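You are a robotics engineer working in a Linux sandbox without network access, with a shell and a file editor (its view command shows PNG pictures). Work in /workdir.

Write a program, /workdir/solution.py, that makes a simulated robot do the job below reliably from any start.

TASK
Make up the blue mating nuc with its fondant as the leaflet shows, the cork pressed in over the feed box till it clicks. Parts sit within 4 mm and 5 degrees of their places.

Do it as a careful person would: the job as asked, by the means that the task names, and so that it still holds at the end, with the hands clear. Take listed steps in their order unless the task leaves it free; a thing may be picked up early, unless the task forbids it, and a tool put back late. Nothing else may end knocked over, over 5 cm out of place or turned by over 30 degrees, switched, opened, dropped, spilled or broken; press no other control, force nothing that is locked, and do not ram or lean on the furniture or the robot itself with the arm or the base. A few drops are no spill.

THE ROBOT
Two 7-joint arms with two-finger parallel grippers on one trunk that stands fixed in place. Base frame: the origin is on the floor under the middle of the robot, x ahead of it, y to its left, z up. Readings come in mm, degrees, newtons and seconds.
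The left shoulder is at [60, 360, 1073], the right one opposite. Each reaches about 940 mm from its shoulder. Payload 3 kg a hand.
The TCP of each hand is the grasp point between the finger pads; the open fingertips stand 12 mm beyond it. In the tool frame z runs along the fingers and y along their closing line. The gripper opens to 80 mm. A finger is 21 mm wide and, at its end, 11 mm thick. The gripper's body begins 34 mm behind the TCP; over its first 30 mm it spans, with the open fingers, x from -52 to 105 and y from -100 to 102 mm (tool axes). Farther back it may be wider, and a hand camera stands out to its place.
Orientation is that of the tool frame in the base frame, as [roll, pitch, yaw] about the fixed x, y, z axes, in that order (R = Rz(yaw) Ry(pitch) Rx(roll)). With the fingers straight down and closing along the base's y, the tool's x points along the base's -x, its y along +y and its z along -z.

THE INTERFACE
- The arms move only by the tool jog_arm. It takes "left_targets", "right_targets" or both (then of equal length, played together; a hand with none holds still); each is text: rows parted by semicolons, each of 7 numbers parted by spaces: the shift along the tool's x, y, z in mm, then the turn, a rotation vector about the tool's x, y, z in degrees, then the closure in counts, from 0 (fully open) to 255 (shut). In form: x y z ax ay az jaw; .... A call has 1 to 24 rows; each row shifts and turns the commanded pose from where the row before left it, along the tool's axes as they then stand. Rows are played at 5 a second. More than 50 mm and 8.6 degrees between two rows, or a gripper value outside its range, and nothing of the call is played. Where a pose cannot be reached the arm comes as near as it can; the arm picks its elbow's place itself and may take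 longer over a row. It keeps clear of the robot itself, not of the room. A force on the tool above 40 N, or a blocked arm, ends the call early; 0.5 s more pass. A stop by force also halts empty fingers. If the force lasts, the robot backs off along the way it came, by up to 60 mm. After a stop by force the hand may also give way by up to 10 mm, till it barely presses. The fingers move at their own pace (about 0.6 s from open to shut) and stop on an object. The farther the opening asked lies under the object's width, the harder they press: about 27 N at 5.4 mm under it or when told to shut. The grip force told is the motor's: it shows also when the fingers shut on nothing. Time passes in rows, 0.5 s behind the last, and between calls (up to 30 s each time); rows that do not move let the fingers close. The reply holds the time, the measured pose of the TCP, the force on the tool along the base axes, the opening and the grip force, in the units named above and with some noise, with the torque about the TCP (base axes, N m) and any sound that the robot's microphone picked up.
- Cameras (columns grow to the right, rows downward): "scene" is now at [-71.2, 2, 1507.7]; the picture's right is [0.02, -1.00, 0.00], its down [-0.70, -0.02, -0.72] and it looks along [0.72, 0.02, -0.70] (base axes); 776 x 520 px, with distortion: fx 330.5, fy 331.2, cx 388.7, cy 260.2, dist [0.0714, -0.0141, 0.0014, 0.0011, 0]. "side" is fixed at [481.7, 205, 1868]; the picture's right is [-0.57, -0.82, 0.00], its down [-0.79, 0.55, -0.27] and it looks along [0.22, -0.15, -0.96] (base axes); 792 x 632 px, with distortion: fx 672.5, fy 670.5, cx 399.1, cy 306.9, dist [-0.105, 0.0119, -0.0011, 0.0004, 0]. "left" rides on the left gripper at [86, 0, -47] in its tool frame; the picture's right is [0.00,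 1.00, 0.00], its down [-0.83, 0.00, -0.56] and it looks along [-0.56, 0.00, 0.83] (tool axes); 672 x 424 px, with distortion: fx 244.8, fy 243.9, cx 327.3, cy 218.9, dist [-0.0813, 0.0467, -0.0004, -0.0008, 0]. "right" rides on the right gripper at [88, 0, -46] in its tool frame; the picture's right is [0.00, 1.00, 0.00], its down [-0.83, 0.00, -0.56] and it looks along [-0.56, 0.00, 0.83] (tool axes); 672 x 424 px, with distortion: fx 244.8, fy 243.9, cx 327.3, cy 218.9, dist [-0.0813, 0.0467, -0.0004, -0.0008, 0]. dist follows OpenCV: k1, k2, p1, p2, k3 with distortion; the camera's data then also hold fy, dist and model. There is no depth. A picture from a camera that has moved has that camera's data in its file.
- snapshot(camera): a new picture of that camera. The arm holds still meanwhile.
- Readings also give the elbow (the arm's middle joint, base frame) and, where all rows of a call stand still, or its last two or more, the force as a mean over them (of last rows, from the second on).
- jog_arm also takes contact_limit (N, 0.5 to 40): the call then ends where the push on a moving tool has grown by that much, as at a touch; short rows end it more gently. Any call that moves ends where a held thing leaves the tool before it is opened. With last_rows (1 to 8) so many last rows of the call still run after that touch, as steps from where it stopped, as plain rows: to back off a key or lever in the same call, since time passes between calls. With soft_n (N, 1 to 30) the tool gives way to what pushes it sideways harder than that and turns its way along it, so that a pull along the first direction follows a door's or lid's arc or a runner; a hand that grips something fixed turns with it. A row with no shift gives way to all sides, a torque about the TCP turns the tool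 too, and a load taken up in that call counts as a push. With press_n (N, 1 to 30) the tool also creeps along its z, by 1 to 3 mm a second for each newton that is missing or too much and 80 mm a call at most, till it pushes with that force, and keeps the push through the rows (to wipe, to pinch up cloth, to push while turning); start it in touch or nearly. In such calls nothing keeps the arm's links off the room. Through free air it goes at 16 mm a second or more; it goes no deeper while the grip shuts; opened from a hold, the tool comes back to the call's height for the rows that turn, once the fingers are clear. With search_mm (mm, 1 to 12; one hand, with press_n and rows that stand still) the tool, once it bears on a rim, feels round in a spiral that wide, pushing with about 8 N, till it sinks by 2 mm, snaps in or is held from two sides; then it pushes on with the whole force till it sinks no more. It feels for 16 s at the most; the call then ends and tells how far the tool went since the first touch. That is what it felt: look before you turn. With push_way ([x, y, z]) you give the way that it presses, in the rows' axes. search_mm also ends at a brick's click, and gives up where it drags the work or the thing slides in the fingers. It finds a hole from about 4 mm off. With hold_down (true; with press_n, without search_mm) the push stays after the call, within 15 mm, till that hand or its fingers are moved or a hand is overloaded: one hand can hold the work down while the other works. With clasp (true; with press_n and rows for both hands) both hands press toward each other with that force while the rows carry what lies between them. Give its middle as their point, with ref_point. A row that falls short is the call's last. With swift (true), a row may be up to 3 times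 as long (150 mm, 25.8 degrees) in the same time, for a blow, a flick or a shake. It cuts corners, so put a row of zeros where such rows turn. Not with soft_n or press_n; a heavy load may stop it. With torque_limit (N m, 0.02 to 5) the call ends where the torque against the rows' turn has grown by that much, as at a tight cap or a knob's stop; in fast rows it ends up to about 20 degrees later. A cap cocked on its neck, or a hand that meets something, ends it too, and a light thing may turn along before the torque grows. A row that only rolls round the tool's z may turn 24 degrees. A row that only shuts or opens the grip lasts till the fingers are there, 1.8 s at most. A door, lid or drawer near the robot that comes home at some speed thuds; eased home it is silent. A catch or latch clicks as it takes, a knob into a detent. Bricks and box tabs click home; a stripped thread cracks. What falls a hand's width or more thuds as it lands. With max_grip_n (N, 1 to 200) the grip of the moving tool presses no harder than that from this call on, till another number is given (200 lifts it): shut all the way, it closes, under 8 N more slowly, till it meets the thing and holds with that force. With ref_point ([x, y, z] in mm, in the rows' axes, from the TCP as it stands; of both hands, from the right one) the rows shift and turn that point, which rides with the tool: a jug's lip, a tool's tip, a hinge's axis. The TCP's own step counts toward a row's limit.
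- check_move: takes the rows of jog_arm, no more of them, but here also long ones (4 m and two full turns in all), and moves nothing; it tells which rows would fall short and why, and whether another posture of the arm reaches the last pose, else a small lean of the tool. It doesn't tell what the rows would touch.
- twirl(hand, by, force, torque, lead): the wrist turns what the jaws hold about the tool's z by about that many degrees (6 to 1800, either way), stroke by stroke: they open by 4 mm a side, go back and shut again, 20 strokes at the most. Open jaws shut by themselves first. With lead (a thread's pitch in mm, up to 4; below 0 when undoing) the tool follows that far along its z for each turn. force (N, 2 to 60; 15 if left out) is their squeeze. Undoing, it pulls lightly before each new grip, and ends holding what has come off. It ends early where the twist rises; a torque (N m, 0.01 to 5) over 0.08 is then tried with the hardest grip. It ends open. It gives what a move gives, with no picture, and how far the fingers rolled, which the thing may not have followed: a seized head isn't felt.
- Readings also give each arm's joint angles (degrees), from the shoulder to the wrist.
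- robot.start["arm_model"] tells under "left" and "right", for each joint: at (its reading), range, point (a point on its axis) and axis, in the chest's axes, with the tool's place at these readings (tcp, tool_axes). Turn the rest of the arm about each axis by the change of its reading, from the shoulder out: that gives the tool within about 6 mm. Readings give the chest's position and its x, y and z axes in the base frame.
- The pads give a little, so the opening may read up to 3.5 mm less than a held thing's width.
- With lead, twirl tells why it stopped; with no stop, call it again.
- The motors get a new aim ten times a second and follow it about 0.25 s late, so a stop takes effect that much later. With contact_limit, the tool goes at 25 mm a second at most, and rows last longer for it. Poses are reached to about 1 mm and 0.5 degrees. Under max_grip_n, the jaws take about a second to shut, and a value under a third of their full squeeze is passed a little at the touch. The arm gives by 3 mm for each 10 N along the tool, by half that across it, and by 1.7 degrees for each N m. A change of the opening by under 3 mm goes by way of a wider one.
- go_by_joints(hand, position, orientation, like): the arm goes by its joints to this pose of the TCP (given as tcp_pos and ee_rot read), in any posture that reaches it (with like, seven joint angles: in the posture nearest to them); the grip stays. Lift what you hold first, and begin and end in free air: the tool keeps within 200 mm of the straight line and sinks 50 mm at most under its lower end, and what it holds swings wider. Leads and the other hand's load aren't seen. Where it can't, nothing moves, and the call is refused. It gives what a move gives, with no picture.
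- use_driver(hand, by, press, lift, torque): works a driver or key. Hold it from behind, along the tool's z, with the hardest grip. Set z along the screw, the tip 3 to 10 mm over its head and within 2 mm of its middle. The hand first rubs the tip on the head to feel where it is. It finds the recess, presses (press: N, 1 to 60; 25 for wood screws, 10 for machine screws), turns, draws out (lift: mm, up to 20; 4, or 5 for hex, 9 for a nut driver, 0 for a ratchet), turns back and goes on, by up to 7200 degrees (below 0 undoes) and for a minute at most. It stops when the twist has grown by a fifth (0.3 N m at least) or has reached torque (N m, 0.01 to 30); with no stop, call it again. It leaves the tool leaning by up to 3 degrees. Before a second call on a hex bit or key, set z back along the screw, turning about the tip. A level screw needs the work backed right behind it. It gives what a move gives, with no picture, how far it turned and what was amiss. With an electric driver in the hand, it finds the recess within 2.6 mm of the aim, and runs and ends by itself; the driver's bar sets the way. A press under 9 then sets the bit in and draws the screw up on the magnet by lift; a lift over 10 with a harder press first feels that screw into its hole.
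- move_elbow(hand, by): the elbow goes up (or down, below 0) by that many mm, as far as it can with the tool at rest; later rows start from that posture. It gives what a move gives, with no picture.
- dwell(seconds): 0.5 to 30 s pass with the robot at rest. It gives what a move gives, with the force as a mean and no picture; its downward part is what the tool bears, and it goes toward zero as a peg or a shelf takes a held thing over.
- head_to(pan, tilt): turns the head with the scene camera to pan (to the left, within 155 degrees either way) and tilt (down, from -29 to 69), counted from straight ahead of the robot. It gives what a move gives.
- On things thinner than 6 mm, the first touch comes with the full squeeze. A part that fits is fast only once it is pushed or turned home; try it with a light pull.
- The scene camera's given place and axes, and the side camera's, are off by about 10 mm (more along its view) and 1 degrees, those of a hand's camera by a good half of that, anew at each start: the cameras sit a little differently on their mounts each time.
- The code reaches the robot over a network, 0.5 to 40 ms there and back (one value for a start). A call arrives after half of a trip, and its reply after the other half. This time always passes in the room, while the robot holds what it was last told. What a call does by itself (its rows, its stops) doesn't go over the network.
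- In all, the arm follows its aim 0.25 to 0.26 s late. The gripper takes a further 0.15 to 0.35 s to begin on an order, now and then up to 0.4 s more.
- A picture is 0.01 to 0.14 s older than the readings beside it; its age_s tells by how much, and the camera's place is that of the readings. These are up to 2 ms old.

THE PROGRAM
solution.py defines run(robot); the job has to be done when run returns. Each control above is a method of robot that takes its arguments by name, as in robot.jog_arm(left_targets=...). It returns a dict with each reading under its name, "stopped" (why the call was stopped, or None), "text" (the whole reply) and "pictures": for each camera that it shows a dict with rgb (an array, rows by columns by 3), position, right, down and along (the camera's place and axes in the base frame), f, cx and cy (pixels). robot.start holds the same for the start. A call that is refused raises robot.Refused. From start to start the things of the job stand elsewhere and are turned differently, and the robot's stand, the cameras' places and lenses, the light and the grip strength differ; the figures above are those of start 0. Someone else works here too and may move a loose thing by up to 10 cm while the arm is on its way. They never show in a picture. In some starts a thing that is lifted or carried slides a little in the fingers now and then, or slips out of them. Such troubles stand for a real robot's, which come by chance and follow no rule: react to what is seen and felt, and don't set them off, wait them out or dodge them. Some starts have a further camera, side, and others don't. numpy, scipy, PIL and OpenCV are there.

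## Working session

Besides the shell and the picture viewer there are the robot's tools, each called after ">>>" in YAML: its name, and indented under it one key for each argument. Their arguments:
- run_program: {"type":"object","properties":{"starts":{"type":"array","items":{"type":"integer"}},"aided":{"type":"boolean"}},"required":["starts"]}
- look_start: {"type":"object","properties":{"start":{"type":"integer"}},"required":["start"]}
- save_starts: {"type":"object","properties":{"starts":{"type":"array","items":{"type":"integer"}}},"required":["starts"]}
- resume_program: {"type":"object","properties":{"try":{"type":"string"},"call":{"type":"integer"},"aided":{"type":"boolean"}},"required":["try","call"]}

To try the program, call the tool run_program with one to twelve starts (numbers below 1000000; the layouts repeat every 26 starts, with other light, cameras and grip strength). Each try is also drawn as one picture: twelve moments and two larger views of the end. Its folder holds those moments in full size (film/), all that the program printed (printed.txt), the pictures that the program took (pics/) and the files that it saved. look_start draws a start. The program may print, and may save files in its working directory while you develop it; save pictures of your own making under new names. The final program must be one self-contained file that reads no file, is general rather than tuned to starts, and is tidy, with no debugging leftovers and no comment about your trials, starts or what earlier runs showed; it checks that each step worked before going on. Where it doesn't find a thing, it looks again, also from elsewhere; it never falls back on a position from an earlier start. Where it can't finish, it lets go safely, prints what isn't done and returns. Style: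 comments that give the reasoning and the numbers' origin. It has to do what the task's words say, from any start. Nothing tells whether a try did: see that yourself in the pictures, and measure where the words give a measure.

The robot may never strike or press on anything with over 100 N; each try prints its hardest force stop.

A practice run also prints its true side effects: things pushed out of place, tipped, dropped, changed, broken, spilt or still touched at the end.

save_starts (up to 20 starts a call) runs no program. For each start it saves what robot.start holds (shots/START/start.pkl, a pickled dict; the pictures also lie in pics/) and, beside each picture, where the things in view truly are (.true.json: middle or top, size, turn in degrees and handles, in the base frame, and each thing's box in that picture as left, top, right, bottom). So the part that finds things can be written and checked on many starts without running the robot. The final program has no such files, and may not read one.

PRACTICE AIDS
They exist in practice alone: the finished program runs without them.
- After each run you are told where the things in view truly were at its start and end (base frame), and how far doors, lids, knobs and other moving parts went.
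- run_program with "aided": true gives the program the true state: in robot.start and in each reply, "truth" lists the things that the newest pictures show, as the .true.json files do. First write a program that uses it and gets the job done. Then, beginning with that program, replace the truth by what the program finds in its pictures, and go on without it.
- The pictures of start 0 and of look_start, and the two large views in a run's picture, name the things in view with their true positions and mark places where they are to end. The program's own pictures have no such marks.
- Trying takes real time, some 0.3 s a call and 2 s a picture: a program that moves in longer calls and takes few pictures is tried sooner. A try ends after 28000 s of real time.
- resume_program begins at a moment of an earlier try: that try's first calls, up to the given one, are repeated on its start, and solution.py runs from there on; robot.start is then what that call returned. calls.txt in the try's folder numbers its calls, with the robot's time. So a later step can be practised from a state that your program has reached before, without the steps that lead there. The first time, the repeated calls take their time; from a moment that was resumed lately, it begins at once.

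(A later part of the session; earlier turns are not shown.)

```bash
cd /workdir && cat dev/p1_geom.py dev/p2_parts.py
```

```text
import itertools

import cv2
import numpy as np
from scipy.spatial.transform import Rotation

# ---------------------------------------------------------------------------
# Poses (4 x 4 matrices; mm and degrees throughout)
# ---------------------------------------------------------------------------
UP = np.array([0.0, 0.0, 1.0])


def shift(x=0.0, y=0.0, z=0.0):
    pose = np.eye(4)
    pose[:3, 3] = x, y, z
    return pose


def turn(x=0.0, y=0.0, z=0.0):
    """Pose that turns by the rotation vector (x, y, z)."""
    pose = np.eye(4)
    pose[:3, :3] = cv2.Rodrigues(np.radians([x, y, z], dtype=float))[0]
    return pose


def nudge(six):
    return shift(*six[:3]) @ turn(*six[3:])


def inverse(pose):
    back = np.eye(4)
    back[:3, :3] = pose[:3, :3].T
    back[:3, 3] = -pose[:3, :3].T @ pose[:3, 3]
    return back


def apply(pose, points):
    return np.asarray(points, float) @ pose[:3, :3].T + pose[:3, 3]


def raised(pose, by):
    return shift(z=by) @ pose


def six_of(pose):
    """Shift and rotation vector of a pose: the inverse of nudge."""
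    return np.r_[pose[:3, 3], Rotation.from_matrix(pose[:3, :3]).as_rotvec(degrees=True)]


def heading(pose):
    return np.degrees(np.arctan2(pose[1, 0], pose[0, 0]))


def upright(pose):
    return shift(*pose[:3, 3]) @ turn(z=heading(pose))


def wrap(angle):
    return (angle + 180.0) % 360.0 - 180.0


def span(reach, step):
    return np.arange(-reach, reach + step / 2, step)


def norm(vector):
    return float(np.linalg.norm(vector))


# ---------------------------------------------------------------------------
# Solids made of boxes
# ---------------------------------------------------------------------------
def box(x, y, z):
    """A box from three ranges; a single number stands for plus and minus that."""
    return np.array([(-r, r) if np.isscalar(r) else r for r in (x, y, z)], float).T


def corners(boxes):
    return np.array([corner for block in boxes for corner in itertools.product(*block.T)])


def carve(blocks, hollows):
    """The boxes that are left when the hollows are cut out of the blocks."""
    for hollow in hollows:
        left = []
        for block in blocks:
            if np.any(block[0] >= hollow[1]) or np.any(block[1] <= hollow[0]):
                left.append(block)
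                continue
            rest = block.copy()
            for axis, side in itertools.product((1, 0, 2), (0, 1)):
                if (rest[side, axis] - hollow[side, axis]) * (2 * side - 1) > 1e-6:
                    piece = rest.copy()
                    piece[1 - side, axis] = rest[side, axis] = hollow[side, axis]
                    left.append(piece)
        blocks = left
    return blocks


def cells(low, high, step):
    """The middles of the equal cells, about step long, between low and high."""
    count = max(1, round((high - low) / step))
    return low + (np.arange(count) + 0.5) * (high - low) / count


class Shape:
    """A solid, with sample points along its convex edges and within it for fitting it to pictures.

    rings are circular edges (x, y, z, radius, 1 if their face looks up or -1 if down); plain
    are boxes that belong to it but show no clean edges.
    """

    def __init__(self, blocks=(), hollows=(), rings=(), plain=(), step=4.0):
        solid = carve(list(blocks), hollows)
        self.boxes = np.array(solid + list(plain))
        self.bounds = np.array([self.boxes[:, 0].min(0), self.boxes[:, 1].max(0)])
        self.middle, self.size = self.bounds.mean(0), self.bounds[1] - self.bounds[0]
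        self.thin = self.size[0] < 4
        # Seen from anywhere, a point within the solid is covered by the solid's own colour.
        cell = norm(self.size) / 14
        core = [point for block in solid or plain
                for point in itertools.product(*(cells(low, high, cell) for low, high in block.T))]
        self.core = np.array(core)[np.argsort(np.arange(len(core)) * 0.618 % 1)[:90]]  # an even scatter
        points, ways, outs = [], [], []  # each point, its edge's direction, and the signs of its two faces
        for block, axis, sides in itertools.product(solid, range(3), itertools.product((0, 1), (0, 1))):
            across = [k for k in range(3) if k != axis]
            along = cells(*block[:, axis], step)
            row = np.zeros((len(along), 3))
            row[:, axis] = along
            row[:, across] = block[sides, across]
            # An edge is convex where just one of the four quadrants round it is solid.
            filled = np.zeros(len(row))
            for quadrant in itertools.product((-0.1, 0.1), repeat=2):
                probe = row.copy()
                probe[:, across] += quadrant
                probe[:, axis] += 0.013
                filled += self.contains(probe)
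            points += list(row[filled == 1])
            ways += [np.eye(3)[axis]] * int(np.sum(filled == 1))
            outs += [(2 * np.array(sides) - 1) @ np.eye(3)[across]] * int(np.sum(filled == 1))
        for x, y, z, radius, face in rings:
            for angle in np.linspace(0, 2 * np.pi, 40, endpoint=False):
                points.append([x + radius * np.cos(angle), y + radius * np.sin(angle), z])
                ways.append([-np.sin(angle), np.cos(angle), 0])
                outs.append([round(np.cos(angle)), round(np.sin(angle)), face])
        self.points, self.ways, self.outs = np.array(points), np.array(ways), np.array(outs)

    def contains(self, points):
        inside = (points[:, None] > self.boxes[:, 0]) & (points[:, None] < self.boxes[:, 1])
        return inside.all(2).any(1)


def hidden(eye, points, pose, boxes, grow=0.0):
    """Which of the points the boxes (at that pose) hide from the eye."""
    back = inverse(pose)
    start = apply(back, eye)
    way = (apply(back, points) - start).T
    pace = 1 / np.where(np.abs(way) < 1e-9, 1e-9, way)[:, :, None]

    def hits(low, high, rays):
        one, two = (low - grow - start).T[:, None] * pace[:, rays], (high + grow - start).T[:, None] * pace[:, rays]
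        enter, leave = np.minimum(one, two).max(0), np.maximum(one, two).min(0)
        return ((enter < leave) & (enter < 1) & (leave > 0)).any(1)

    # Most rays miss even the box round them all.
    hit = hits(boxes[:, 0].min(0)[None], boxes[:, 1].max(0)[None], slice(None))
    if hit.any():
        hit[hit] = hits(boxes[:, 0], boxes[:, 1], hit)
    return hit


def gap(pose_a, boxes_a, pose_b, boxes_b):
    """Least distance between two sets of boxes along a separating axis; below 0 if they overlap."""
    between = inverse(pose_a) @ pose_b
    spin = between[:3, :3]
    axes = np.vstack([np.eye(3), spin.T, np.cross(np.eye(3)[:, None], spin.T[None]).reshape(9, 3)])
    length = np.linalg.norm(axes, axis=1)
    axes = axes[length > 0.05] / length[length > 0.05, None]
    apart = (apply(between, boxes_b.mean(1))[None] - boxes_a.mean(1)[:, None]) @ axes.T
    reach_a = (boxes_a[:, 1] - boxes_a[:, 0]) / 2 @ np.abs(axes).T
    reach_b = (boxes_b[:, 1] - boxes_b[:, 0]) / 2 @ np.abs(axes @ spin).T
    return float((np.abs(apart) - reach_a[:, None] - reach_b[None]).max(2).min())


# ---------------------------------------------------------------------------
# The kit. Sizes are measured on the parts; each has its origin under its middle.
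# ---------------------------------------------------------------------------
TABLE = 740.0  # height of the bench
FLOOR, RIM = 12.0, 120.0  # heights of the nuc's floor and walls
DOWN = np.diag([-1.0, 1.0, -1.0, 1.0])  # the tool with its fingers down
TIP = 12.0  # the fingertips stand this far beyond the TCP
DEPTH = 20.0  # the fingers take this much of a part: the whole length of their pads

# Places along the nuc, whose x runs from the landing board to the vent.
GATE_X, EXCLUDER_X, FEED_X, VENT_X = -114.0, 32.2, 69.7, 114.0
FRAME_XS = -87.0, -54.0, -21.0, 12.0
HOLE_X = 70.0  # the cork's hole in the inner cover
SLOT_XS = -55.0, 0.0, 55.0  # the slots of the block that holds the three plates
NOTCH_XS = -67.5, -22.5, 22.5, 67.5  # the notches of the stand that holds the frames


def slot(x, half_width, half_length, floor):
    return box((x - half_width, x + half_width), half_length, (floor, 200))


NUC = Shape([box(123, 71, (0, RIM))],
            [slot(0, 105, 55, FLOOR), slot(GATE_X, 2.2, 29.2, 8), slot(VENT_X, 2.2, 39.2, 50),
             slot(EXCLUDER_X, 2.2, 60, FLOOR), slot(GATE_X, 10, 15, 104), slot(VENT_X, 10, 15, 104),
             *(slot(x, 11.2, 64.3, 109) for x in FRAME_XS)],
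            plain=[box((-147, -123), 30, (0, 12))])
BLOCK = Shape([box(85, 45, (0, 26))], [slot(x, 2.2, 46, 6) for x in SLOT_XS])
STAND = Shape([box(90, 66, (0, 112))],
              [slot(0, 91, 54, 20), slot(0, 78, 54, -1), *(slot(x, 11, 67, 108) for x in NOTCH_XS)])
GATE = Shape([box(1.5, 28, (0, 110))], step=2.0)
VENT = Shape([box(1.5, 38, (0, 68))], step=2.0)
EXCLUDER = Shape([box(1.5, 59, (0, 106))], step=3.0)
FEED_BOX = Shape([box(34, 54, (0, 100))], [slot(0, 31.5, 51.5, 4)])
FONDANT = Shape([box(25.2, 20.2, (0.3, 85.2))], step=3.0)  # 52 x 42 x 86; its rounded edges show 0.8 further in
FRAME = Shape([box(10, 63, (84, 94))], plain=[box(6, 52, (0, 84))], step=3.0)
COVER = Shape([box(123, 71, (0, 21))], [slot(0, 113, 61, 5)], rings=[(HOLE_X, 0, 5, 12, 1)])
ROOF = Shape([box(131, 79, (0, 36))], [box(125, 73, (-1, 30))], plain=[box(46, 10, (36, 58))])
# The cork's head is 34 across and 15 high, on a plug 24 across and 5 high.
CORK = Shape(rings=[(0, 0, 20, 17, 1), (0, 0, 5, 17, -1), (0, 0, 0, 12, -1)],
             plain=[box(17 * np.cos(angle), 17 * np.sin(angle), (5, 20)) for angle in np.radians([15, 30, 45, 60, 75])])

# Colours as ranges of hue, saturation and brightness, all taken against the grey bench.
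BLUE = (188, 218), (0.28, 1), (0.25, 9)
RED = (-10, 14), (0.45, 1), (0.3, 9)
YELLOW = (37, 52), (0.52, 1), (0.4, 9)
ORANGE = (13, 32), (0.6, 1), (0.4, 9)
PINE = (28, 42), (0.27, 0.62), (0.7, 9)
TAN = (21, 32), (0.4, 0.66), (0.5, 9)
BROWN = (14, 35), (0.26, 0.72), (0.2, 1.3)
WHITE = (10, 70), (0.035, 0.3), (0.9, 9)
BLACK = (-180, 180), (0, 0.6), (0, 0.6)
GREY = (-180, 180), (0, 0.12), (0.45, 1.4)


class Grip:
    """A way to pinch a part, with a price for its drawbacks.

    take is the tool's pose in the part's frame as the fingers close, hold its pose once the part hangs from them.
    """

    def __init__(self, take, hold, width, price):
        self.take, self.hold, self.width, self.price = take, hold, width, price


def pinches(point, across, width, most_lean, price=0.0, most_roll=0):
    """Grips from above with the fingertips at point, closing along the heading across.

    The hand may lean about its closing line, which keeps the pads flat on the part. For more
    reach it may also roll the other way; then the part swings in line with the pads as it is lifted.
    """
    grips = []
    for half, lean, roll in itertools.product((90, -90), span(most_lean, 5), span(most_roll, 5)):
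        tips = shift(*point) @ turn(z=across + half) @ DOWN
        rest = turn(y=lean) @ shift(z=-TIP)
        grips.append(Grip(tips @ turn(x=roll) @ rest, tips @ rest, width, price + abs(lean) / 10 + abs(roll) / 3))
    return grips


def plate_grips(shape):
    """Pinches on a plate's top edge; shallow ones, or toward an end, are easier to reach but less sure."""
    end = shape.size[1] / 2 - 13
    return [grip for y in np.linspace(-end, end, 5) for less in (0, 7)
            for grip in pinches((0, y, shape.size[2] - DEPTH + less), 0, 3, 50, abs(y) / 10 + less)]


def lid_presses(top):
    """Presses along the sides and at the ends of the cover or the roof, clear of its rim, hole or handle."""
    spots = [((x, y, top), 0) for x in (-55, 0, 55) for y in (-42, 42)] + [((x, 0, top), 90) for x in (-94, 94)]
    return [grip for point, across in spots for grip in pinches(point, across, 50, 40, norm(point[:2]) / 40)]


class Thing:
    """A thing on the bench. Its pose is None while it is not known; base is the thing that it stands in.

    Some are laid out in a holder, at one of its berths. twins are the turns that leave it the same.
    presses are ways to set the spread fingertips on its top, to slide it.
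    """

    def __init__(self, name, shape, colour, grips=(), holder=None, berths=(), twins=2, presses=()):
        self.name, self.shape, self.colour, self.grips, self.presses = name, shape, colour, grips, presses
        self.holder, self.berths = holder, berths
        self.twins = np.array([turn(z=360 * k / twins) for k in range(twins)])
        self.pose = self.base = None

    @property
    def placed(self):
        return self.base not in (None, self.holder)

    def rides_on(self, other):
        return self.base is not None and (self.base is other or self.base.rides_on(other))

    def nearest_twin(self, pose, like):
        return max(pose @ self.twins, key=lambda twin: np.trace(twin[:3, :3].T @ like[:3, :3]))


class Kit:
    def __init__(self):
        self.nuc = Thing("nuc", NUC, BLUE, twins=1)
        self.block = Thing("slotted block", BLOCK, BROWN)
        self.stand = Thing("frame stand", STAND, BROWN)
        slots, notches = [shift(x, 0, 6) for x in SLOT_XS], [shift(x, 0, 24) for x in NOTCH_XS]
        self.gate = Thing("entrance gate", GATE, RED, plate_grips(GATE), self.block, slots)
        self.vent = Thing("vent screen", VENT, BLACK, plate_grips(VENT), self.block, slots)
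        self.excluder = Thing("queen excluder", EXCLUDER, YELLOW, plate_grips(EXCLUDER), self.block, slots)
        level = FEED_BOX.size[2] - DEPTH
        walls = [((x, 0, level), 0) for x in (-32.7, 32.7)] + [((0, y, level), 90) for y in (-52.7, 52.7)]
        self.feed_box = Thing("feed box", FEED_BOX, ORANGE, pinches((0, 0, level), 0, 68, 30)
                              + [grip for point, across in walls for grip in pinches(point, across, 2.5, 30, 3)])
        # In the feed box there is room for the fingers only beside a block's narrow way, and only above its top.
        grips = pinches((0, 0, 71), 90, 42, 35) + pinches((0, 0, 71), 0, 52, 35, 20)
        presses = pinches((0, 0, 86), 90, 12, 0) + pinches((0, 0, 86), 0, 12, 0)
        self.fondant = [Thing("fondant block", FONDANT, WHITE, grips, presses=presses) for _ in range(2)]
        self.frames = [Thing("comb frame", FRAME, PINE, pinches((0, 0, 80), 0, 20, 20), self.stand, notches)
                       for _ in range(4)]
        rims = [((x, y, 7), 90, abs(x) / 30) for x in span(80, 40) for y in (-66, 66)]
        rims += [((x, 0, 7), 0, 4) for x in (-118, 118)]
        grips = [grip for point, across, price in rims for grip in pinches(point, across, 10, 25, price, 5)]
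        self.cover = Thing("inner cover", COVER, PINE, grips, twins=1, presses=lid_presses(5))
        self.cork = Thing("cork", CORK, TAN, twins=12,
                          grips=[grip for across in range(0, 180, 15) for z in (7, 11)
                                 for grip in pinches((0, 0, z), across, 34, 40, z - 7)])
        grips = [grip for z in (38, 41, 44) for x in span(25, 25)
                 for grip in pinches((x, 0, z), 90, 20, 25, (z - 38) / 2 + abs(x) / 8, 10)]
        self.roof = Thing("roof", ROOF, WHITE, grips, presses=lid_presses(36))
        # The most conspicuous come first: what is found helps to rule out look-alikes.
        self.things = [self.nuc, self.roof, self.cover, *self.frames, self.stand, self.feed_box,
                       self.excluder, self.block, self.gate, self.vent, *self.fondant, self.cork]

    @property
    def known(self):
        return [thing for thing in self.things if thing.pose is not None]

    def around(self, *but):
        """The (pose, boxes) of all known things but the given ones."""
        return [(thing.pose, thing.shape.boxes) for thing in self.known if thing not in but]

    def relocate(self, thing, pose):
        """Give a thing a new pose; what stands in it goes along."""
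        if thing.pose is not None:
            pose = thing.nearest_twin(pose, thing.pose)
            for rider in self.known:
                if rider.rides_on(thing):
                    rider.pose = pose @ inverse(thing.pose) @ rider.pose
        thing.pose = pose

    @property
    def cruise(self):
        """A height that clears everything, even with a load that has slid in the fingers."""
        tops = [apply(thing.pose, corners([thing.shape.bounds]))[:, 2].max() for thing in self.known]
        return max([TABLE + RIM, *tops]) + 35
```

```bash
cd /workdir && cat dev/p3_vision.py dev/p4_robot.py
```

```text
# ---------------------------------------------------------------------------
# Pictures, and fitting shapes to their edges
# ---------------------------------------------------------------------------
def sample(image, pixels):
    """Bilinear values of an image at an array of (column, row) places."""
    count = pixels.size // 2
    grid = np.zeros((count // 200 + 1, 200, 2), np.float32)  # remap takes no very long rows
    grid.reshape(-1, 2)[:count] = pixels.reshape(-1, 2)
    values = cv2.remap(image, grid, None, cv2.INTER_LINEAR, borderMode=cv2.BORDER_REPLICATE)
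    return values.reshape(-1, *image.shape[2:])[:count].reshape(pixels.shape[:-1] + image.shape[2:])


def directions(image, blur):
    """Edge directions as (cos, sin) of their double angle, faded out under a slope of 0.03 a pixel."""
    smooth = cv2.GaussianBlur(image, (0, 0), 0.7)
    gx, gy = (np.atleast_3d(cv2.Sobel(smooth, cv2.CV_32F, *order, scale=0.125)) for order in ((1, 0), (0, 1)))
    xx, yy, xy = (gx * gx).mean(2), (gy * gy).mean(2), (gx * gy).mean(2)
    return cv2.GaussianBlur(np.dstack([xx - yy, 2 * xy]) / (xx + yy + 0.03 ** 2)[..., None], (0, 0), blur)


class Camera:
    """What is learnt about a hand camera: its mounting error, and the colour that it gives the grey bench."""

    def __init__(self):
        self.error = np.eye(4)
        self.grey = None


class View:
    """One picture of a hand camera; screens are the (pose, boxes) of the hands that block the sight."""

    def __init__(self, picture, camera, screens):
        self.camera, self.screens = camera, screens
        self.told = shift(*picture["position"])
        axes = np.array([picture["right"], picture["down"], picture["along"]], float).T
        self.told[:3, :3] = Rotation.from_matrix(axes).as_matrix()
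        self.focal = np.array([picture["f"], picture.get("fy", picture["f"])], float)
        self.middle = np.array([picture["cx"], picture["cy"]], float)
        self.dist = np.array(picture.get("dist", np.zeros(5)), float)
        self.rgb = np.asarray(picture["rgb"], np.float32)
        self.size = np.array(self.rgb.shape[1::-1])
        self.maps = {}

    @property
    def pose(self):
        return self.told @ self.camera.error

    def project(self, points, pose=None):
        """Pixels of base points. Points behind or far beside the camera land off the picture."""
        back = inverse(self.pose if pose is None else pose)
        local = back[:3, :3] @ np.reshape(points, (-1, 3)).T + back[:3, 3:]
        x, y = np.clip(local[:2] / np.maximum(local[2], 1.0), -3, 3)
        k1, k2, p1, p2, k3 = self.dist
        r2 = x * x + y * y
        capped = np.minimum(r2, 3.0)  # the lens polynomial holds only out to the picture's corners
        radial = 1 + capped * (k1 + capped * (k2 + capped * k3)) + 2 * p1 * y + 2 * p2 * x
        pixels = np.empty((len(x), 2))
        pixels[:, 0] = (x * radial + p2 * r2) * self.focal[0] + self.middle[0]
        pixels[:, 1] = (y * radial + p1 * r2) * self.focal[1] + self.middle[1]
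        return pixels.reshape(*np.shape(points)[:-1], 2)

    def within(self, pixels, margin=4):
        column, row = pixels[..., 0], pixels[..., 1]
        return (column > margin) & (row > margin) & (column < self.size[0] - 1 - margin) & (row < self.size[1] - 1 - margin)

    def sees(self, points, others=()):
        """Which base points are in the picture, clear of the hands and of the other things."""
        seen = self.within(self.project(points))
        eye = self.pose[:3, 3]
        for pose, boxes in self.screens:
            seen[seen] = ~hidden(eye, points[seen], pose, boxes, grow=1.5)
        for pose, boxes in others:
            seen[seen] = ~hidden(eye, points[seen], pose, boxes, grow=-0.2)
        return seen

    def outline(self, shape, pose, others=()):
        """Indices of the shape's edge points that this view would show at that pose."""
        return np.flatnonzero(self.sees(apply(pose, shape.points), [(pose, shape.boxes), *others]))

    def bench_colour(self):
        """The commonest colour on the bench's plane."""
        grid = np.array(list(itertools.product(range(560, 1000, 20), range(-500, 500, 20), [TABLE])))
        colours = sample(cv2.GaussianBlur(self.rgb, (0, 0), 1.5), self.project(grid[self.sees(grid)]))
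        casts = np.log(colours[:, ::2] + 1) - np.log(colours[:, 1:2] + 1)
        alike = np.linalg.norm(casts[:, None] - casts, axis=2) < 0.025
        return np.median(colours[alike[alike.sum(1).argmax()]], 0)

    def tint(self, colour):
        """1 where the picture has that colour, else 0."""
        if colour not in self.maps:
            hsv = cv2.cvtColor(cv2.GaussianBlur(self.rgb, (0, 0), 0.7) / self.camera.grey, cv2.COLOR_RGB2HSV)
            hsv[..., 0] = colour[0][0] + (hsv[..., 0] - colour[0][0]) % 360
            low, high = np.array(colour).T
            self.maps[colour] = ((hsv >= low) & (hsv <= high)).all(2).astype(np.float32)
        return self.maps[colour]

    def values(self, image, points):
        """What an image of this view holds at base points; 0 outside it."""
        pixels = self.project(points)
        return sample(image, pixels) * self.within(pixels, 0)

    def without(self, image, things):
        """A copy of an image of this view with those things blanked out."""
        image = image.copy()
        for thing in things:
            hull = apply(thing.pose, FRAME.points if thing.shape is FRAME else corners([thing.shape.bounds]))
            cv2.fillConvexPoly(image, cv2.convexHull(self.project(hull).round().astype(np.int32)), 0)
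        return image

    def grain(self, blur):
        """The picture's edge directions. Logarithms make them the same in dim and bright light."""
        if blur not in self.maps:
            self.maps[blur] = directions(np.log(self.rgb + 15), blur)
        return self.maps[blur]

    def agreement(self, shape, some, poses, grain):
        """For each pose, how well the grain runs along some edge points of the shape (-1 to 1)."""
        spins = poses[:, :3, :3].transpose(0, 2, 1)
        world = shape.points[some] @ spins + poses[:, None, :3, 3]
        pixels = self.project(world)
        along = self.project(world + shape.ways[some] @ spins) - pixels
        tx, ty = along[..., 0], along[..., 1]
        field = sample(grain, pixels)
        score = ((ty * ty - tx * tx) * field[..., 0] - 2 * tx * ty * field[..., 1]) / (tx * tx + ty * ty + 1e-9)
        # An edge counts only if one of its faces is turned to the camera.
        eyes = (self.pose[:3, 3] - poses[:, None, :3, 3]) @ poses[:, :3, :3]
        facing = ((eyes - shape.points[some]) * shape.outs[some] > 0).any(2)
        return (score * facing * self.within(pixels)).sum(1) / (facing.sum(1) + 1)

    def edges(self, points, ways, reach):
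        """Look across each edge point for a colour step within reach pixels.

        Gives which points have one, and for those the step's pixel and the edge's normal.
        """
        pixels = self.project(points)
        along = self.project(points + ways) - pixels
        along /= np.linalg.norm(along, axis=1, keepdims=True) + 1e-9
        normal = along[:, ::-1] * [1, -1]
        steps = np.arange(-reach - 1, reach + 1.01, 0.5)
        line = pixels[:, None] + normal[:, None] * steps[:, None]
        colour = sum(sample(self.rgb, line + k * along[:, None]) for k in (-1, 0, 1)) / 3
        slope = np.linalg.norm(colour[:, 2:] - colour[:, :-2], axis=2)
        before, here, after = slope[:, :-2], slope[:, 1:-1], slope[:, 2:]
        offsets = steps[2:-2]
        # 4 grey levels a pixel lies above the cameras' grain; near steps count more than far ones.
        worth = np.sqrt(here) * np.exp(-(offsets / reach) ** 2) * ((here >= before) & (here > after) & (here > 4))
        rows, best = np.arange(len(points)), worth.argmax(1)
        found = worth[rows, best] > 0
        a, b, c = before[rows, best], here[rows, best], after[rows, best]
        offset = offsets[best] + 0.25 * (a - c) / np.minimum(a - 2 * b + c, -1e-6)
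        return found, (pixels + normal * offset[:, None])[found], normal[found]


def spread(pose, frame, ranges):
    """All poses on a grid round pose; ranges maps a freedom of frame (0 to 5) to its values."""
    local = inverse(frame) @ pose
    grid = np.zeros((int(np.prod([len(v) for v in ranges.values()])), 6))
    grid[:, list(ranges)] = list(itertools.product(*ranges.values()))
    moves = np.tile(np.eye(4), (len(grid), 1, 1))
    moves[:, :3, :3] = Rotation.from_rotvec(grid[:, 3:], degrees=True).as_matrix()
    moves[:, :3, 3] = grid[:, :3]
    return frame @ moves @ local


def sweep(views, shape, pose, frame, ranges, blur, others=()):
    """The pose of the grid whose edges agree best with the views."""
    poses = spread(pose, frame, ranges)
    total = np.zeros(len(poses))
    for view in views:
        shown = view.outline(shape, pose, others)
        if len(shown):
            few = shown[::len(shown) // 150 + 1]
            total += len(shown) * view.agreement(shape, few, poses, view.grain(blur))
    return poses[total.argmax()] if total.any() else pose


def matches(view, shape, pose, reach, others=()):
    """Edge points of the shape that are found in the view, their pixels and normals; and how many were sought."""
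    shown = view.outline(shape, pose, others)
    if not len(shown):
        return np.zeros((0, 3)), np.zeros((0, 2)), np.zeros((0, 2)), 0
    found, pixels, normals = view.edges(apply(pose, shape.points[shown]), shape.ways[shown] @ pose[:3, :3].T, reach)
    return shape.points[shown][found], pixels, normals, len(shown)


def solve(misses, start, sigma, noise):
    """Gauss-Newton on pixel misses with Cauchy weights and a prior of sigma round zero."""
    x = start.copy()
    free = np.flatnonzero(sigma > 0)
    base = misses(x)
    slopes = np.array([(misses(x + 0.01 * np.eye(len(x))[k]) - base) / 0.01 for k in free]).T
    for _ in range(6):
        miss = base + slopes @ (x - start)[free]
        # Neighbouring points err together, so each counts as a quarter of a measurement.
        weight = 0.25 / (noise ** 2 + miss ** 2)
        stiff = (slopes.T * weight) @ slopes + np.diag(sigma[free] ** -2.0)
        x[free] -= np.linalg.solve(stiff, slopes.T @ (weight * miss) + x[free] / sigma[free] ** 2)
    return x


def refine(views, shape, pose, frame, sigma, others=(), reaches=(3, 2, 1.5, 1.5), first=None):
    """Fit the pose to the views' edges, moving it in frame with a prior of sigma (6 numbers).

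    The fit begins at first, if given, while the prior stays centred on pose.
    """
    local = inverse(frame) @ pose
    x = np.zeros(6) if first is None else six_of(inverse(frame) @ first @ inverse(local))
    for reach in reaches:
        seen = [(view, *matches(view, shape, frame @ nudge(x) @ local, reach, others)) for view in views]

        def misses(six):
            moved = frame @ nudge(six) @ local
            return np.concatenate([((view.project(apply(moved, points)) - pixels) * normals).sum(1)
                                   for view, points, pixels, normals, _ in seen])

        x = solve(misses, x, np.array(sigma, float), reach / 5)
    return frame @ nudge(x) @ local


def support(views, shape, pose, others=()):
    """The share of the shape's visible edge points that have an edge within 0.8 pixels."""
    hits = sought = 0
    for view in views:
        points, pixels, normals, count = matches(view, shape, pose, 1.5, others)
        hits += np.sum(np.abs(((view.project(apply(pose, points)) - pixels) * normals).sum(1)) < 0.8)
        sought += count
    return hits / max(sought, 12)


def calibrate(views, shape, pose):
    """Find the cameras' mounting errors together with the pose of a shape that stands on the table.

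    Each view is first fitted by itself, since the errors (about 6 mm and 0.6 degrees)
    put the edges further off than they can be matched in one go.
    """
    cameras = list(dict.fromkeys(view.camera for view in views))
    own = []
    for view in views:
        alone = sweep([view], shape, pose, pose, {0: span(21, 3), 1: span(21, 3), 2: span(8, 4), 5: span(3, 1.5)}, 2.0)
        own.append(refine([view], shape, alone, alone, [9, 9, 9, 2, 2, 2], reaches=(5, 4, 3, 2, 1.5)))
    x = np.zeros(6 + 6 * len(cameras))
    sigma = np.array([30, 30, 0, 0, 0, 10] + [8, 8, 8, 1, 1, 1] * len(cameras), float)
    for noise in (5, 2, 0.6, 0.3, 0.3):
        seen = [(view, *matches(view, shape, alone, 1.5)) for view, alone in zip(views, own)]

        def misses(every):
            errors = {camera: nudge(six) for camera, six in zip(cameras, every[6:].reshape(-1, 6))}
            moved = pose @ nudge(every[:6])
            return np.concatenate([
                ((view.project(apply(moved, points), view.told @ errors[view.camera]) - pixels) * normals).sum(1)
                for view, points, pixels, normals, _ in seen])

        x = solve(misses, x, sigma, noise)
        if noise < 1:
            own = [pose @ nudge(x[:6])] * len(views)
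            for camera, six in zip(cameras, x[6:].reshape(-1, 6)):
                camera.error = nudge(six)
    return own[0]


def tints(views, thing, pose, others):
    """For each point of the thing's core that is in sight, whether it has the thing's colour."""
    core = apply(pose, thing.shape.core)
    return np.concatenate([view.values(view.tint(thing.colour), core)[view.sees(core, others)] for view in views])


def credit(views, thing, pose, others):
    """How well the views bear out the thing at that pose, by its edges and its colour (0 to 1)."""
    shown = tints(views, thing, pose, others)
    # With under a sixth of it in sight a thing counts as less and less seen.
    colour = shown.sum() / max(len(shown), len(thing.shape.core) / 6)
    return min(1.0, colour / 0.8) * support(views, thing.shape, pose, others)


def proposals(view, tint, thing, rest, centre, reach, count):
    """The likeliest poses of the thing within reach of centre.

    tint marks its colour in the view; rest is its pose but for place and heading.
    """
    shape = thing.shape
    grid = np.array(list(itertools.product(centre[0] + span(reach[0], 6), centre[1] + span(reach[1], 6), [0.0])))
    core = apply(rest, shape.core[np.linspace(0, len(shape.core) - 1, 24).astype(int)])
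    # First by colour alone, with the points spun round so that the heading does not matter.
    spun = np.array([apply(turn(z=137.5 * k), point) for k, point in enumerate(core)])
    share = view.values(tint, grid[:, None] + spun).mean(1)
    grid, share = grid[share > 0.08], share[share > 0.08]
    # The same colour all round speaks for something larger, such as the leaflet.
    top = apply(rest, shape.middle)
    ring = np.array([apply(turn(z=angle), [0.75 * norm(shape.size), 0, top[2]]) for angle in range(0, 360, 30)])
    alone = 1 - 0.9 * view.values(tint, grid[:, None] + ring).mean(1)
    best = np.argsort(-share * alone)[:1200]
    grid, alone = grid[best], alone[best]
    # Then for each heading, in steps that move a corner by 10 mm.
    found = np.zeros((0, 5))
    for yaw in np.arange(0, 360 / len(thing.twins), min(10.0, np.degrees(20 / norm(shape.size[:2])))):
        share = view.values(tint, grid[:, None] + apply(turn(z=yaw), core)).mean(1)
        found = np.vstack([found, np.c_[share * alone, grid, np.full(len(grid), yaw)][share > 0.45]])
    if not len(found):
        return []
    found = found[np.argsort(-found[:, 0])[:5000]]
    poses = np.tile(np.eye(4), (len(found), 1, 1))
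    poses[:, :3, :3] = Rotation.from_euler("z", found[:, 4], degrees=True).as_matrix()
    poses[:, :3, 3] = found[:, 1:4]
    poses = poses @ rest
    # Last by the edges that show from half of all sides, blurred by half a step of the grid.
    eyes = [top + [250 * x, 250 * y, 400] for x in (-1, 1) for y in (-1, 1)]
    hid = sum(hidden(eye, apply(rest, shape.points), rest, shape.boxes, grow=-0.2).astype(int) for eye in eyes)
    shown = np.flatnonzero(hid <= 2)
    blur = float(np.clip(round(3 * view.focal[0] / (view.pose[2, 3] - top[2])), 2, 6))
    grain = view.grain(blur) / 2 + directions(tint, blur)  # the outline of its colour tells the most
    score = found[:, 0] * view.agreement(shape, shown[::len(shown) // 90 + 1], poses, grain)
    chosen = []
    while len(chosen) < count and score.max() > 0:
        best = score.argmax()
        chosen.append(poses[best])
        score[(np.linalg.norm(found[:, 1:3] - found[best, 1:3], axis=1) < 16)
              & (np.abs(wrap((found[:, 4] - found[best, 4]) * len(thing.twins))) < 30 * len(thing.twins))] = 0
    return chosen


def fit_resting(views, thing, pose, others, reach=4.0):
    """Fit a thing that rests within about reach mm of pose."""
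    shape = thing.shape
    frame = shift(*pose[:3, 3]) @ turn(z=heading(pose))
    swing = 0.0 if shape is CORK else min(6.0, np.degrees(2 * reach / norm(shape.size[:2])))
    lean = 2.0 if shape.thin else 0.0  # a plate leans that far in its slot
    ranges = {0: span(reach, reach / 3), 1: span(reach, reach / 3), 4: np.unique([-lean, 0, lean]),
              5: np.unique(np.linspace(-swing, swing, 5))}
    first = sweep(views, shape, pose, frame, ranges, 1.2, others)
    return refine(views, shape, first, frame, [3, 3, 0, 0, lean / 2, swing], others)


def fit_in_berth(views, thing, berth, others):
    """Fit a plate that stands in a slot, or a frame that hangs in a notch: it can only slide along it and lean."""
    lean = 2.0 if thing.shape.thin else 0.0
    first = sweep(views, thing.shape, berth, berth, {1: span(9, 1.5), 4: np.unique([-lean, 0, lean])}, 1.2, others)
    fits = [refine(views, thing.shape, berth, berth, [0.7, 4, 0, 0, lean, 0.3], others, first=pose)
            for pose in (first, berth @ turn(y=lean), berth @ turn(y=-lean))]
    # Thin things have few edges to place them by, so the middle of the berth is preferred.
    return max(fits, key=lambda pose: credit(views, thing, pose, others) - norm((pose - berth)[:3, 3]) / 60)
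# ---------------------------------------------------------------------------
# The arms
# ---------------------------------------------------------------------------
# The hand camera in the tool frame, from the robot's data sheet.
CAMERA = shift(87, 0, -47) @ turn(y=-34.25) @ turn(z=90)


class Trouble(Exception):
    """A step did not go as planned."""


def tool(point, yaw, lean=0.0):
    """Tool pose with the fingers down, then tipped toward the camera's side. At yaw 0 the camera is nearest the robot."""
    return shift(*point) @ turn(z=yaw) @ DOWN @ turn(y=lean)


def camera_at(eye, yaw, lean):
    """Tool pose that puts the camera at eye. It looks straight down at a lean of 34 degrees."""
    pose = tool([0, 0, 0], yaw, lean)
    return shift(*(eye - apply(pose, CAMERA[:3, 3]))) @ pose


def hand_boxes(width):
    """Fingers, body and camera of a hand in its tool frame (data sheet; the fingers thicken upward)."""
    half = width / 2
    finger = [box(10.5, (half, half + thick), heights)
              for thick, heights in ((12, (4, TIP)), (16, (-6, 4)), (21, (-20, -6)), (27, (-34, -20)))]
    body = [box(25, 102, (-46, -34)), box((-43, 38), 72, (-46, -38)), box(33, 102, (-46, -38)),
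            box((-53, 49), 72, (-100, -45)), box(41, 102, (-100, -45)),
            box((72, 105), 18, (-70, -44)), box((0, 95), 15, (-110, -60)), box(55, 55, (-210, -100))]
    return np.array(finger + [np.sort(b * [1, -1, 1], 0) for b in finger] + body)


HAND = corners(hand_boxes(80))


class Rig:
    """The robot with its latest readings."""

    def __init__(self, robot):
        self.robot, self.last = robot, robot.start
        self.left, self.right = Arm(self, "left", 1), Arm(self, "right", -1)
        self.left.other, self.right.other = self.right, self.left
        self.arms = self.left, self.right
        self.clicks = 0

    def jog(self, **arguments):
        """Play rows; False if they were stopped."""
        self.last = self.robot.jog_arm(**arguments)
        self.clicks += any(sound in str(self.last.get("heard")) for sound in ("click", "snap"))
        heard(self.last, arguments)  # dev
        return not self.last["stopped"]


class Arm:
    def __init__(self, rig, side, sign):
        self.rig, self.side, self.sign = rig, side, sign
        self.shoulder = np.array([60.0, 360.0 * sign, 1073.0])
        self.camera = Camera()
        self.aim = self.pose  # rows count from the commanded pose, so it is tracked here
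        self.opening = 80.0  # as commanded; 0 squeezes

    def reading(self, name):
        return self.rig.last[f"{self.side}_{name}"]

    @property
    def pose(self):
        pose = shift(*self.reading("tcp_pos"))
        pose[:3, :3] = Rotation.from_euler("xyz", self.reading("ee_rot"), degrees=True).as_matrix()
        return pose

    @property
    def width(self):
        return self.reading("gripper_width")

    @property
    def holding(self):
        """Shut on nothing the fingers read 0, on the thinnest part 1.4."""
        return self.opening == 0 and self.width > 0.7

    def wrist(self, poses):
        """The yaw at which the wrist is in the middle of its 328 degrees, and how far the poses are turned from it."""
        away = poses[..., :3, 3] - self.shoulder
        centre = np.degrees(np.arctan2(away[..., 1], away[..., 0])) - 45 * self.sign
        yaw = np.degrees(np.arctan2(-poses[..., 1, 0] - poses[..., 0, 1], poses[..., 1, 1] - poses[..., 0, 0]))
        return centre, wrap(yaw - centre)

    def wrist_point(self, poses):
        """The last joint's axis is met 207 behind the TCP, and the wrist lies 88 beside that point (arm_model)."""
        ahead = poses[..., :3, 2]
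        flange = poses[..., :3, 3] - 207 * ahead
        inward = self.shoulder - flange
        inward = inward - (inward * ahead).sum(-1, keepdims=True) * ahead
        return flange + 88 * inward / np.linalg.norm(inward, axis=-1, keepdims=True)

    def forearm(self, pose):
        """The wrist's housing and the forearm's end as (pose, boxes); the forearm rises toward the elbow."""
        wrist = self.wrist_point(pose)
        way = self.shoulder + 100 * UP - wrist
        return shift(*wrist), np.array([box(60, 60, 66) + way * along / norm(way) for along in (0, 110)])

    def strain(self, poses):
        """0 for a pose within easy reach, a few points near the arm's limits, infinite beyond them.

        The straight arm spans 719 from shoulder to wrist.
        """
        stretch = np.linalg.norm(self.wrist_point(poses) - self.shoulder, axis=-1)
        roll = np.abs(self.wrist(poses)[1])
        beyond = (stretch > 712) | (roll > 155) | (poses[..., 2, 2] > -0.45)
        return np.where(beyond, np.inf, np.maximum(0, stretch - 680) / 6 + np.maximum(0, roll - 120) / 12)

    def coordinates(self, pose):
        """Position, tilt from straight down, and yaw counted the way round that the wrist can turn."""
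        yaw = sum(self.wrist(pose))
        # The tilt turns along with the yaw, which keeps a held thing upright all the way.
        return np.r_[pose[:3, 3], six_of(turn(z=-yaw) @ pose @ DOWN)[3:5], yaw]

    def path(self, goals, step):
        """Poses from the present aim through the goals, within the limits of a row (50 mm, 8.6 degrees)."""
        poses = [self.aim]
        for goal in goals:
            a, b = self.coordinates(poses[-1]), self.coordinates(goal)
            count = int(np.ceil(max(norm((b - a)[:3]) / step, norm((b - a)[3:]) / 8) - 1e-6))
            poses += [shift(*v[:3]) @ turn(z=v[5]) @ turn(*v[3:5]) @ DOWN for v in np.linspace(a, b, count + 1)[1:]]
        return poses

    def go(self, *goals, step=45.0, rest=1, **options):
        """Move through the goals and stand still for rest rows. False if the move was stopped."""
        poses = self.path(goals, step)
        poses += poses[-1:] * rest
        jaw = round(255 * (1 - self.opening / 80))
        rows = [" ".join(f"{v:.3f}" for v in six_of(inverse(a) @ b)) + f" {jaw}" for a, b in zip(poses, poses[1:])]
        through = all(self.rig.jog(**{f"{self.side}_targets": ";".join(rows[first:first + 24])}, **options)
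                      for first in range(0, len(rows), 24))
        if not through:  # dev
            log("  STOP", self.side, self.rig.last["stopped"].split(";")[0][11:70], self.pose[:3, 3], "goal", poses[-1][:3, 3], self.reading("ft_force"))  # dev
        # A stop, a push by force or a row out of reach leaves the commanded pose about where the tool is.
        as_told = through and "press_n" not in options and "out of reach" not in self.rig.last["text"]
        self.aim = poses[-1] if as_told else self.pose
        return through

    def shift_to(self, goal, point=(0, 0, 0), **options):
        """Move by what the readings say is left till a point of the tool is where goal puts it.

        The arm wanders up to 3 mm from its aim, but slowly, so over a short way this is exact to its 1 mm steps.
        """
        aim = shift(*(apply(self.aim, point) + apply(goal, point) - apply(self.pose, point)))
        aim[:3, :3] = goal[:3, :3]
        return self.go(aim @ shift(*-np.array(point, float)), **options)

    def settle(self, goal, point=(0, 0, 0), slack=(0.7, 0.7, 0.7), axes=np.eye(3)):
        """Correct till that point is within slack along the axes, or as near as a few tries get."""
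        for _ in range(6):
            miss = (apply(goal, point) - apply(self.pose, point)) @ axes
            if np.all(np.abs(miss) <= slack):
                break
            self.shift_to(goal, point, rest=2)
        if _ > 2:  # dev
            log("  settle", _, miss, six_of(self.pose @ inverse(goal))[3:])  # dev
        if norm(miss) > 4:
            raise Trouble("the arm does not get there")

    def set_opening(self, opening):
        self.opening = opening
        self.go(rest=2)

    def snapshot(self):
        picture = self.rig.robot.snapshot(camera=self.side)["pictures"][self.side]
        # Of its own hand the camera sees only the fingers and the front of the body.
        screens = [(self.pose, hand_boxes(self.width)[:9]), (self.other.pose, hand_boxes(self.other.width))]
        view = View(picture, self.camera, screens)
        # The TCP's reading places the camera more truly than the picture's own data do.
        view.told[:3, 3] = self.pose[:3, 3] + view.told[:3, :3] @ CAMERA[:3, :3].T @ CAMERA[:3, 3]
        return view
```

```bash
cd /workdir && cat dev/p5_find.py dev/p6_plan.py
```

```text
# ---------------------------------------------------------------------------
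# Finding the things
# ---------------------------------------------------------------------------
BENCH = (760.0, 0.0), (260.0, 720.0)  # middle and half size of the part of the bench that the arms reach
SEEN = 0.5  # the credit from which a thing counts as seen; true fits get 0.65 to 1


def berth_at(thing, pose):
    """The berth in which the thing stands if it has that pose, or None."""
    if thing.holder and thing.holder.pose is not None:
        for berth in thing.holder.pose @ np.array(thing.berths):
            if np.all(np.abs(apply(inverse(berth), pose[:3, 3])) < [10, 25, 5]):
                return berth
    return None


def best_fit(kit, thing, views, poses, coarse=None):
    """The best of these rough poses once fitted, and its credit. coarse is a view to fit them to first."""
    riders = [rider for rider in kit.known if rider.rides_on(thing)]
    strangers = kit.around(thing, thing.holder, *riders, *(held for held in kit.things if held.holder is thing))

    def clashes(pose, slack):
        return any(gap(pose, thing.shape.boxes, *other) < -slack for other in strangers)

    best = None, 0.0
    for pose in poses:
        # Two things cannot be in one place, give or take the error of a rough and of a fitted pose.
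        if not clashes(pose, 8):
            others = kit.around(thing, *riders)
            others += [(pose @ inverse(thing.pose) @ rider.pose, rider.shape.boxes) for rider in riders]
            if (berth := berth_at(thing, pose)) is not None:
                pose = fit_in_berth(views, thing, berth, others)
            else:
                pose = fit_resting(views, thing, fit_resting([coarse], thing, pose, others) if coarse else pose, others)
            worth = credit(views, thing, pose, others)
            if worth > best[1] and not clashes(pose, 3):
                best = pose, worth
    return best


def hints(kit, thing):
    """Where a thing may be, going by its holder or by what it holds."""
    if thing.holder and thing.holder.pose is not None:
        return [thing.holder.pose @ berth for berth in thing.berths]
    for held in kit.known:
        if held.holder is thing and not held.placed:
            return [upright(held.pose) @ inverse(berth) for berth in held.berths]
    return []


def find(kit, thing, views, last):
    """Look for a thing in the views: where it was last, where others suggest, then all over the bench."""
    best = None, 0.0
    for poses in ([] if last is None else [upright(last)], hints(kit, thing)):
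        best = max(best, best_fit(kit, thing, views, poses), key=lambda fit: fit[1])
        if best[1] > SEEN + 0.1:
            return best
    alike = [other for other in kit.known if other.colour == thing.colour and other is not thing]
    rest = shift(z=TABLE + (thing.berths[0][2, 3] if thing.berths else 0))
    for view in views:
        poses = proposals(view, view.without(view.tint(thing.colour), alike), thing, rest, *BENCH, 7)
        best = max(best, best_fit(kit, thing, views, poses, view), key=lambda fit: fit[1])
        if best[1] > 0.85:
            break
    return best


def in_place(kit, thing, views, trust=0.0):
    """Fit a thing afresh where it is believed to be; False if the views do not show it there.

    A shift of less than trust mm is put down to the views, and the thing keeps its pose.
    """
    others = kit.around(thing)
    pose = fit_resting(views, thing, thing.pose, others)
    worth = credit(views, thing, pose, others)
    log("  see", thing.name, six_of(inverse(thing.pose) @ pose)[[0, 1, 5]], round(worth, 2))  # dev
    if worth < SEEN - 0.1:
        return False
    if norm((pose - thing.pose)[:3, 3]) >= trust:
        kit.relocate(thing, pose)
    return True


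def shifted(kit, thing, view):
    """Whether the thing fits better somewhere along its own sides, where most of its edges would still line up."""
    others = kit.around(thing, thing.holder)
    for axis in (0, 1):
        pose = sweep([view], thing.shape, thing.pose, thing.pose, {axis: span(110, 2)}, 1.5, others)
        if norm((pose - thing.pose)[:3, 3]) > 6:
            worths = [credit([view], thing, p, others) for p in (thing.pose, fit_resting([view], thing, pose, others))]
            log("  shifted?", thing.name, six_of(inverse(thing.pose) @ pose)[:2], np.round(100 * np.array(worths)))  # dev
            if worths[1] > worths[0]:
                return True
    return False


def gone(kit, thing, view):
    """Whether the view shows a good part of the thing's place, and something else there."""
    shown = tints([view], thing, thing.pose, kit.around(thing))
    return len(shown) > len(thing.shape.core) / 2 and shown.mean() < 0.4


def pose_near_seat(kit, thing, seat, play, views):
    """Where a part has come to rest that was let go over its seat, and the credit of that pose.

    If it went down, it lies level within play mm of the seat; caught on a rim it stands 10 mm higher or more.
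    """
    others, fits = kit.around(thing), []
    if thing.shape.thin:
        views = [view for view in views if abs(apply(inverse(seat), view.pose[:3, 3])[0]) > 50]  # edge-on, a plate tells nothing
    for rise in (0, 11, 18, 26):
        level, reach = raised(seat, rise), 9 if rise else play
        ranges = {0: span(reach, 1.5), 1: span(reach, 1.5), 5: span(4, 2) if not rise and play > 3 else [0]}
        first = sweep(views, thing.shape, level, level, ranges, 1.2, others)
        sigma = [2, 2, 2.5, 3, 3, 2] if rise else [min(2, play / 2)] * 2 + [0.3, 0.3, 0.3, 2]
        pose = refine(views, thing.shape, first, first @ shift(z=thing.shape.size[2]), sigma, others)
        if not rise and thing.shape.thin:
            fits.append((pose, support(views, thing.shape, pose, others)))  # down in its slot it shows hardly any colour
        elif not rise or (pose - seat)[2, 3] > 7:
            fits.append((pose, credit(views, thing, pose, others)))
    log("  fits", np.array([100 * fit[1] for fit in fits]).astype(int))  # dev
    # The other fits have more freedom, so they must do clearly better.
    return max(fits, key=lambda fit: fit[1] + 0.2 * (fit is fits[0]))


def pose_in_hand(kit, thing, tool_pose, hold, views):
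    """How a part hangs in the fingers, and the credit of that pose. Between flat pads it can only slide and swivel."""
    shape, others = thing.shape, kit.around(thing)
    guess, pads = tool_pose @ hold, tool_pose @ shift(z=TIP - 8)
    slid = sweep(views, shape, guess, guess, {2: span(9, 1.5) - 6}, 1.2, others)
    if shape is CORK:
        # Its round edges tell too little for more than the slide downward.
        pose = refine(views, shape, guess, guess, [0.2, 0.2, 6, 0, 0, 0], others, first=slid)
        log(" held", six_of(inverse(guess) @ pose), round(credit(views, thing, pose, others), 2))  # dev
        return pose, credit(views, thing, pose, others)
    wide = sweep(views, shape, guess, pads, {0: span(9, 3), 2: span(12, 3) + 6, 4: span(12, 2)}, 2.5, others)
    fits = []
    for first in (slid, wide):
        first = sweep(views, shape, first, pads, {0: span(2, 1), 2: span(2, 1), 3: span(2, 1), 4: span(2, 1)}, 1.2, others)
        pose = refine(views, shape, guess, pads, [6, 0.7, 6, 2, 6, 1], others, first=first)
        fits.append((pose, credit(views, thing, pose, others)))
    # Sliding down is the likelier, so the freer fit must do clearly better.
    pose, worth = max(fits, key=lambda fit: fit[1] + 0.05 * (fit is fits[0]))
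    log(" held", six_of(inverse(pads) @ pose @ inverse(guess) @ pads), round(worth, 2))  # dev
    return pose, worth
# ---------------------------------------------------------------------------
# Choosing a hand and a grip
# ---------------------------------------------------------------------------
BENCH_TOP = (np.eye(4), np.array([box((500, 1200), 1000, (0, TABLE))]))
RELEASE = 7.0  # how far the fingers open to let go


def room(pose, boxes, obstacles):
    """Clearance between a set of boxes and the obstacles."""
    near = [obstacle for obstacle in obstacles if obstacle is BENCH_TOP or norm(obstacle[0][:2, 3] - pose[:2, 3]) < 380]
    return min([gap(pose, boxes, *obstacle) for obstacle in near], default=np.inf)


def headroom(pose, boxes, obstacles, margin=1.5):
    """How far the boxes have to be raised to keep that margin from the obstacles."""
    rise = 0.0
    while (short := margin - room(raised(pose, rise), boxes, obstacles)) > 0.05:
        rise += max(short, 0.7)
    return max(rise, TABLE + margin - apply(pose, corners(boxes))[:, 2].min())


class Plan:
    """Which arm takes a thing by which grip, how far its fingers open for it, and which way round it is put down.

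    hold is the thing's pose in the tool frame; origin is the pose from which it was taken.
    """

    def __init__(self, arm, grip, twin, opening, price):
        self.arm, self.grip, self.twin, self.opening, self.price = arm, grip, twin, opening, price
        self.hold, self.origin = inverse(grip.hold), None


class Planner:
    """Plans moves of one thing from one pose. shunned are the grips that have already failed."""

    def __init__(self, arms, kit, thing, start, shunned=()):
        self.arms, self.thing, self.start, self.others = arms, thing, start, kit.around(thing)
        self.grips = [grip for grip in thing.grips if grip not in shunned]
        self.holds = np.array([grip.hold for grip in self.grips])
        takes = start @ np.array([grip.take for grip in self.grips])
        self.cruise = kit.cruise
        self.prices = np.array([grip.price for grip in self.grips]) + [self.strain(arm, takes, start) for arm in arms]
        self.rooms = {}

    def strain(self, arm, tools, pose):
        """The strain both down there and with the thing lifted to cruising height."""
        lift = self.cruise - apply(pose, corners([self.thing.shape.bounds]))[:, 2].min()
        return np.maximum(arm.strain(tools), arm.strain(raised(tools, lift)))

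    def access(self, grip):
        """The clearance of the open hand as it takes the thing, and the opening that gives the most."""
        if grip not in self.rooms:
            take, options = self.start @ grip.take, [(0, 0)]
            for margin in (8, 6, 4):
                opening = min(80, grip.width + 2 * margin)
                hand = hand_boxes(opening)
                if min(gap(take, hand, *BENCH_TOP), gap(take, hand, self.start, self.thing.shape.boxes)) > 0.9:
                    options.append((min(room(take, hand, self.others), margin + 1), opening))
                    if options[-1][0] > margin - 1 or options[-1][0] < -4:
                        break
            self.rooms[grip] = max(options)
        return self.rooms[grip]

    def to(self, seat):
        """The cheapest plan that takes the thing to that seat, or None.

        The price adds up strain on the arm, tight clearance, and the fall left when the fingers cannot follow it down.
        """
        puts = seat @ self.thing.twins[:, None] @ self.holds
        prices = self.prices[:, None] + [self.strain(arm, puts, seat) for arm in self.arms]
        best = None
        for a, t, g in zip(*np.unravel_index(np.argsort(prices, axis=None), prices.shape)):
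            if prices[a, t, g] >= (best.price if best else np.inf):
                break
            arm, grip = self.arms[a], self.grips[g]
            clear, opening = self.access(grip)
            price = prices[a, t, g] + (9 - clear) / 2
            if clear > 2.5 and not (best and price >= best.price):
                fall = headroom(puts[t, g], hand_boxes(grip.width + RELEASE), self.others)
                ends = self.start @ grip.take, raised(puts[t, g], fall)
                if not (best and price + fall / 4 >= best.price) and all(forearm_free(arm, end, self.others) for end in ends):
                    best = Plan(arm, grip, self.thing.twins[t], opening, price + fall / 4)
        return best


def forearm_free(arm, pose, obstacles):
    return room(*arm.forearm(pose), [*obstacles, BENCH_TOP]) > 3


def plan_slide(arms, kit, thing, goal):
    """The arm and the press with which to slide a thing to goal, or None."""
    others = kit.around(thing)
    options = [(press.price + max(arm.strain(raised(pose @ press.take, rise)) for pose in (thing.pose, goal) for rise in (0, 130)),
                arm, press) for arm in arms for press in thing.presses]
    for price, arm, press in sorted(options, key=lambda option: option[0]):
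        if price < np.inf and all(room(pose @ press.take, hand_boxes(press.width), others) > 1.5
                                  and forearm_free(arm, pose @ press.take, others) for pose in (thing.pose, goal)):
            return arm, press
    return None


def free_places(kit, thing, views, rest):
    """Poses on bare bench with 25 mm of room round them, the nearest to the thing first."""
    others, outline = kit.around(thing), [thing.shape.bounds]
    spots = [np.array(spot) for spot in itertools.product(range(600, 860, 50), range(-600, 601, 50))]
    for spot in sorted(spots, key=lambda spot: norm(spot - thing.pose[:2, 3])):
        for yaw in range(0, 360, 45):
            pose = shift(*spot, TABLE) @ turn(z=yaw) @ rest
            low, high = (extreme(apply(pose, corners(outline)), 0) for extreme in (np.min, np.max))
            floor = np.array(list(itertools.product(*(cells(low[k] - 25, high[k] + 25, 12) for k in (0, 1)), [TABLE])))
            # What the kit's own things hide from the cameras is known to be bare; the rest must look it.
            bare = np.concatenate([view.values(view.tint(GREY), floor)[view.sees(floor, kit.around())] for view in views])
            if room(pose, np.array(outline), others) > 25 and len(bare) > len(floor) / 4 and bare.mean() > 0.93:
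                yield pose
```

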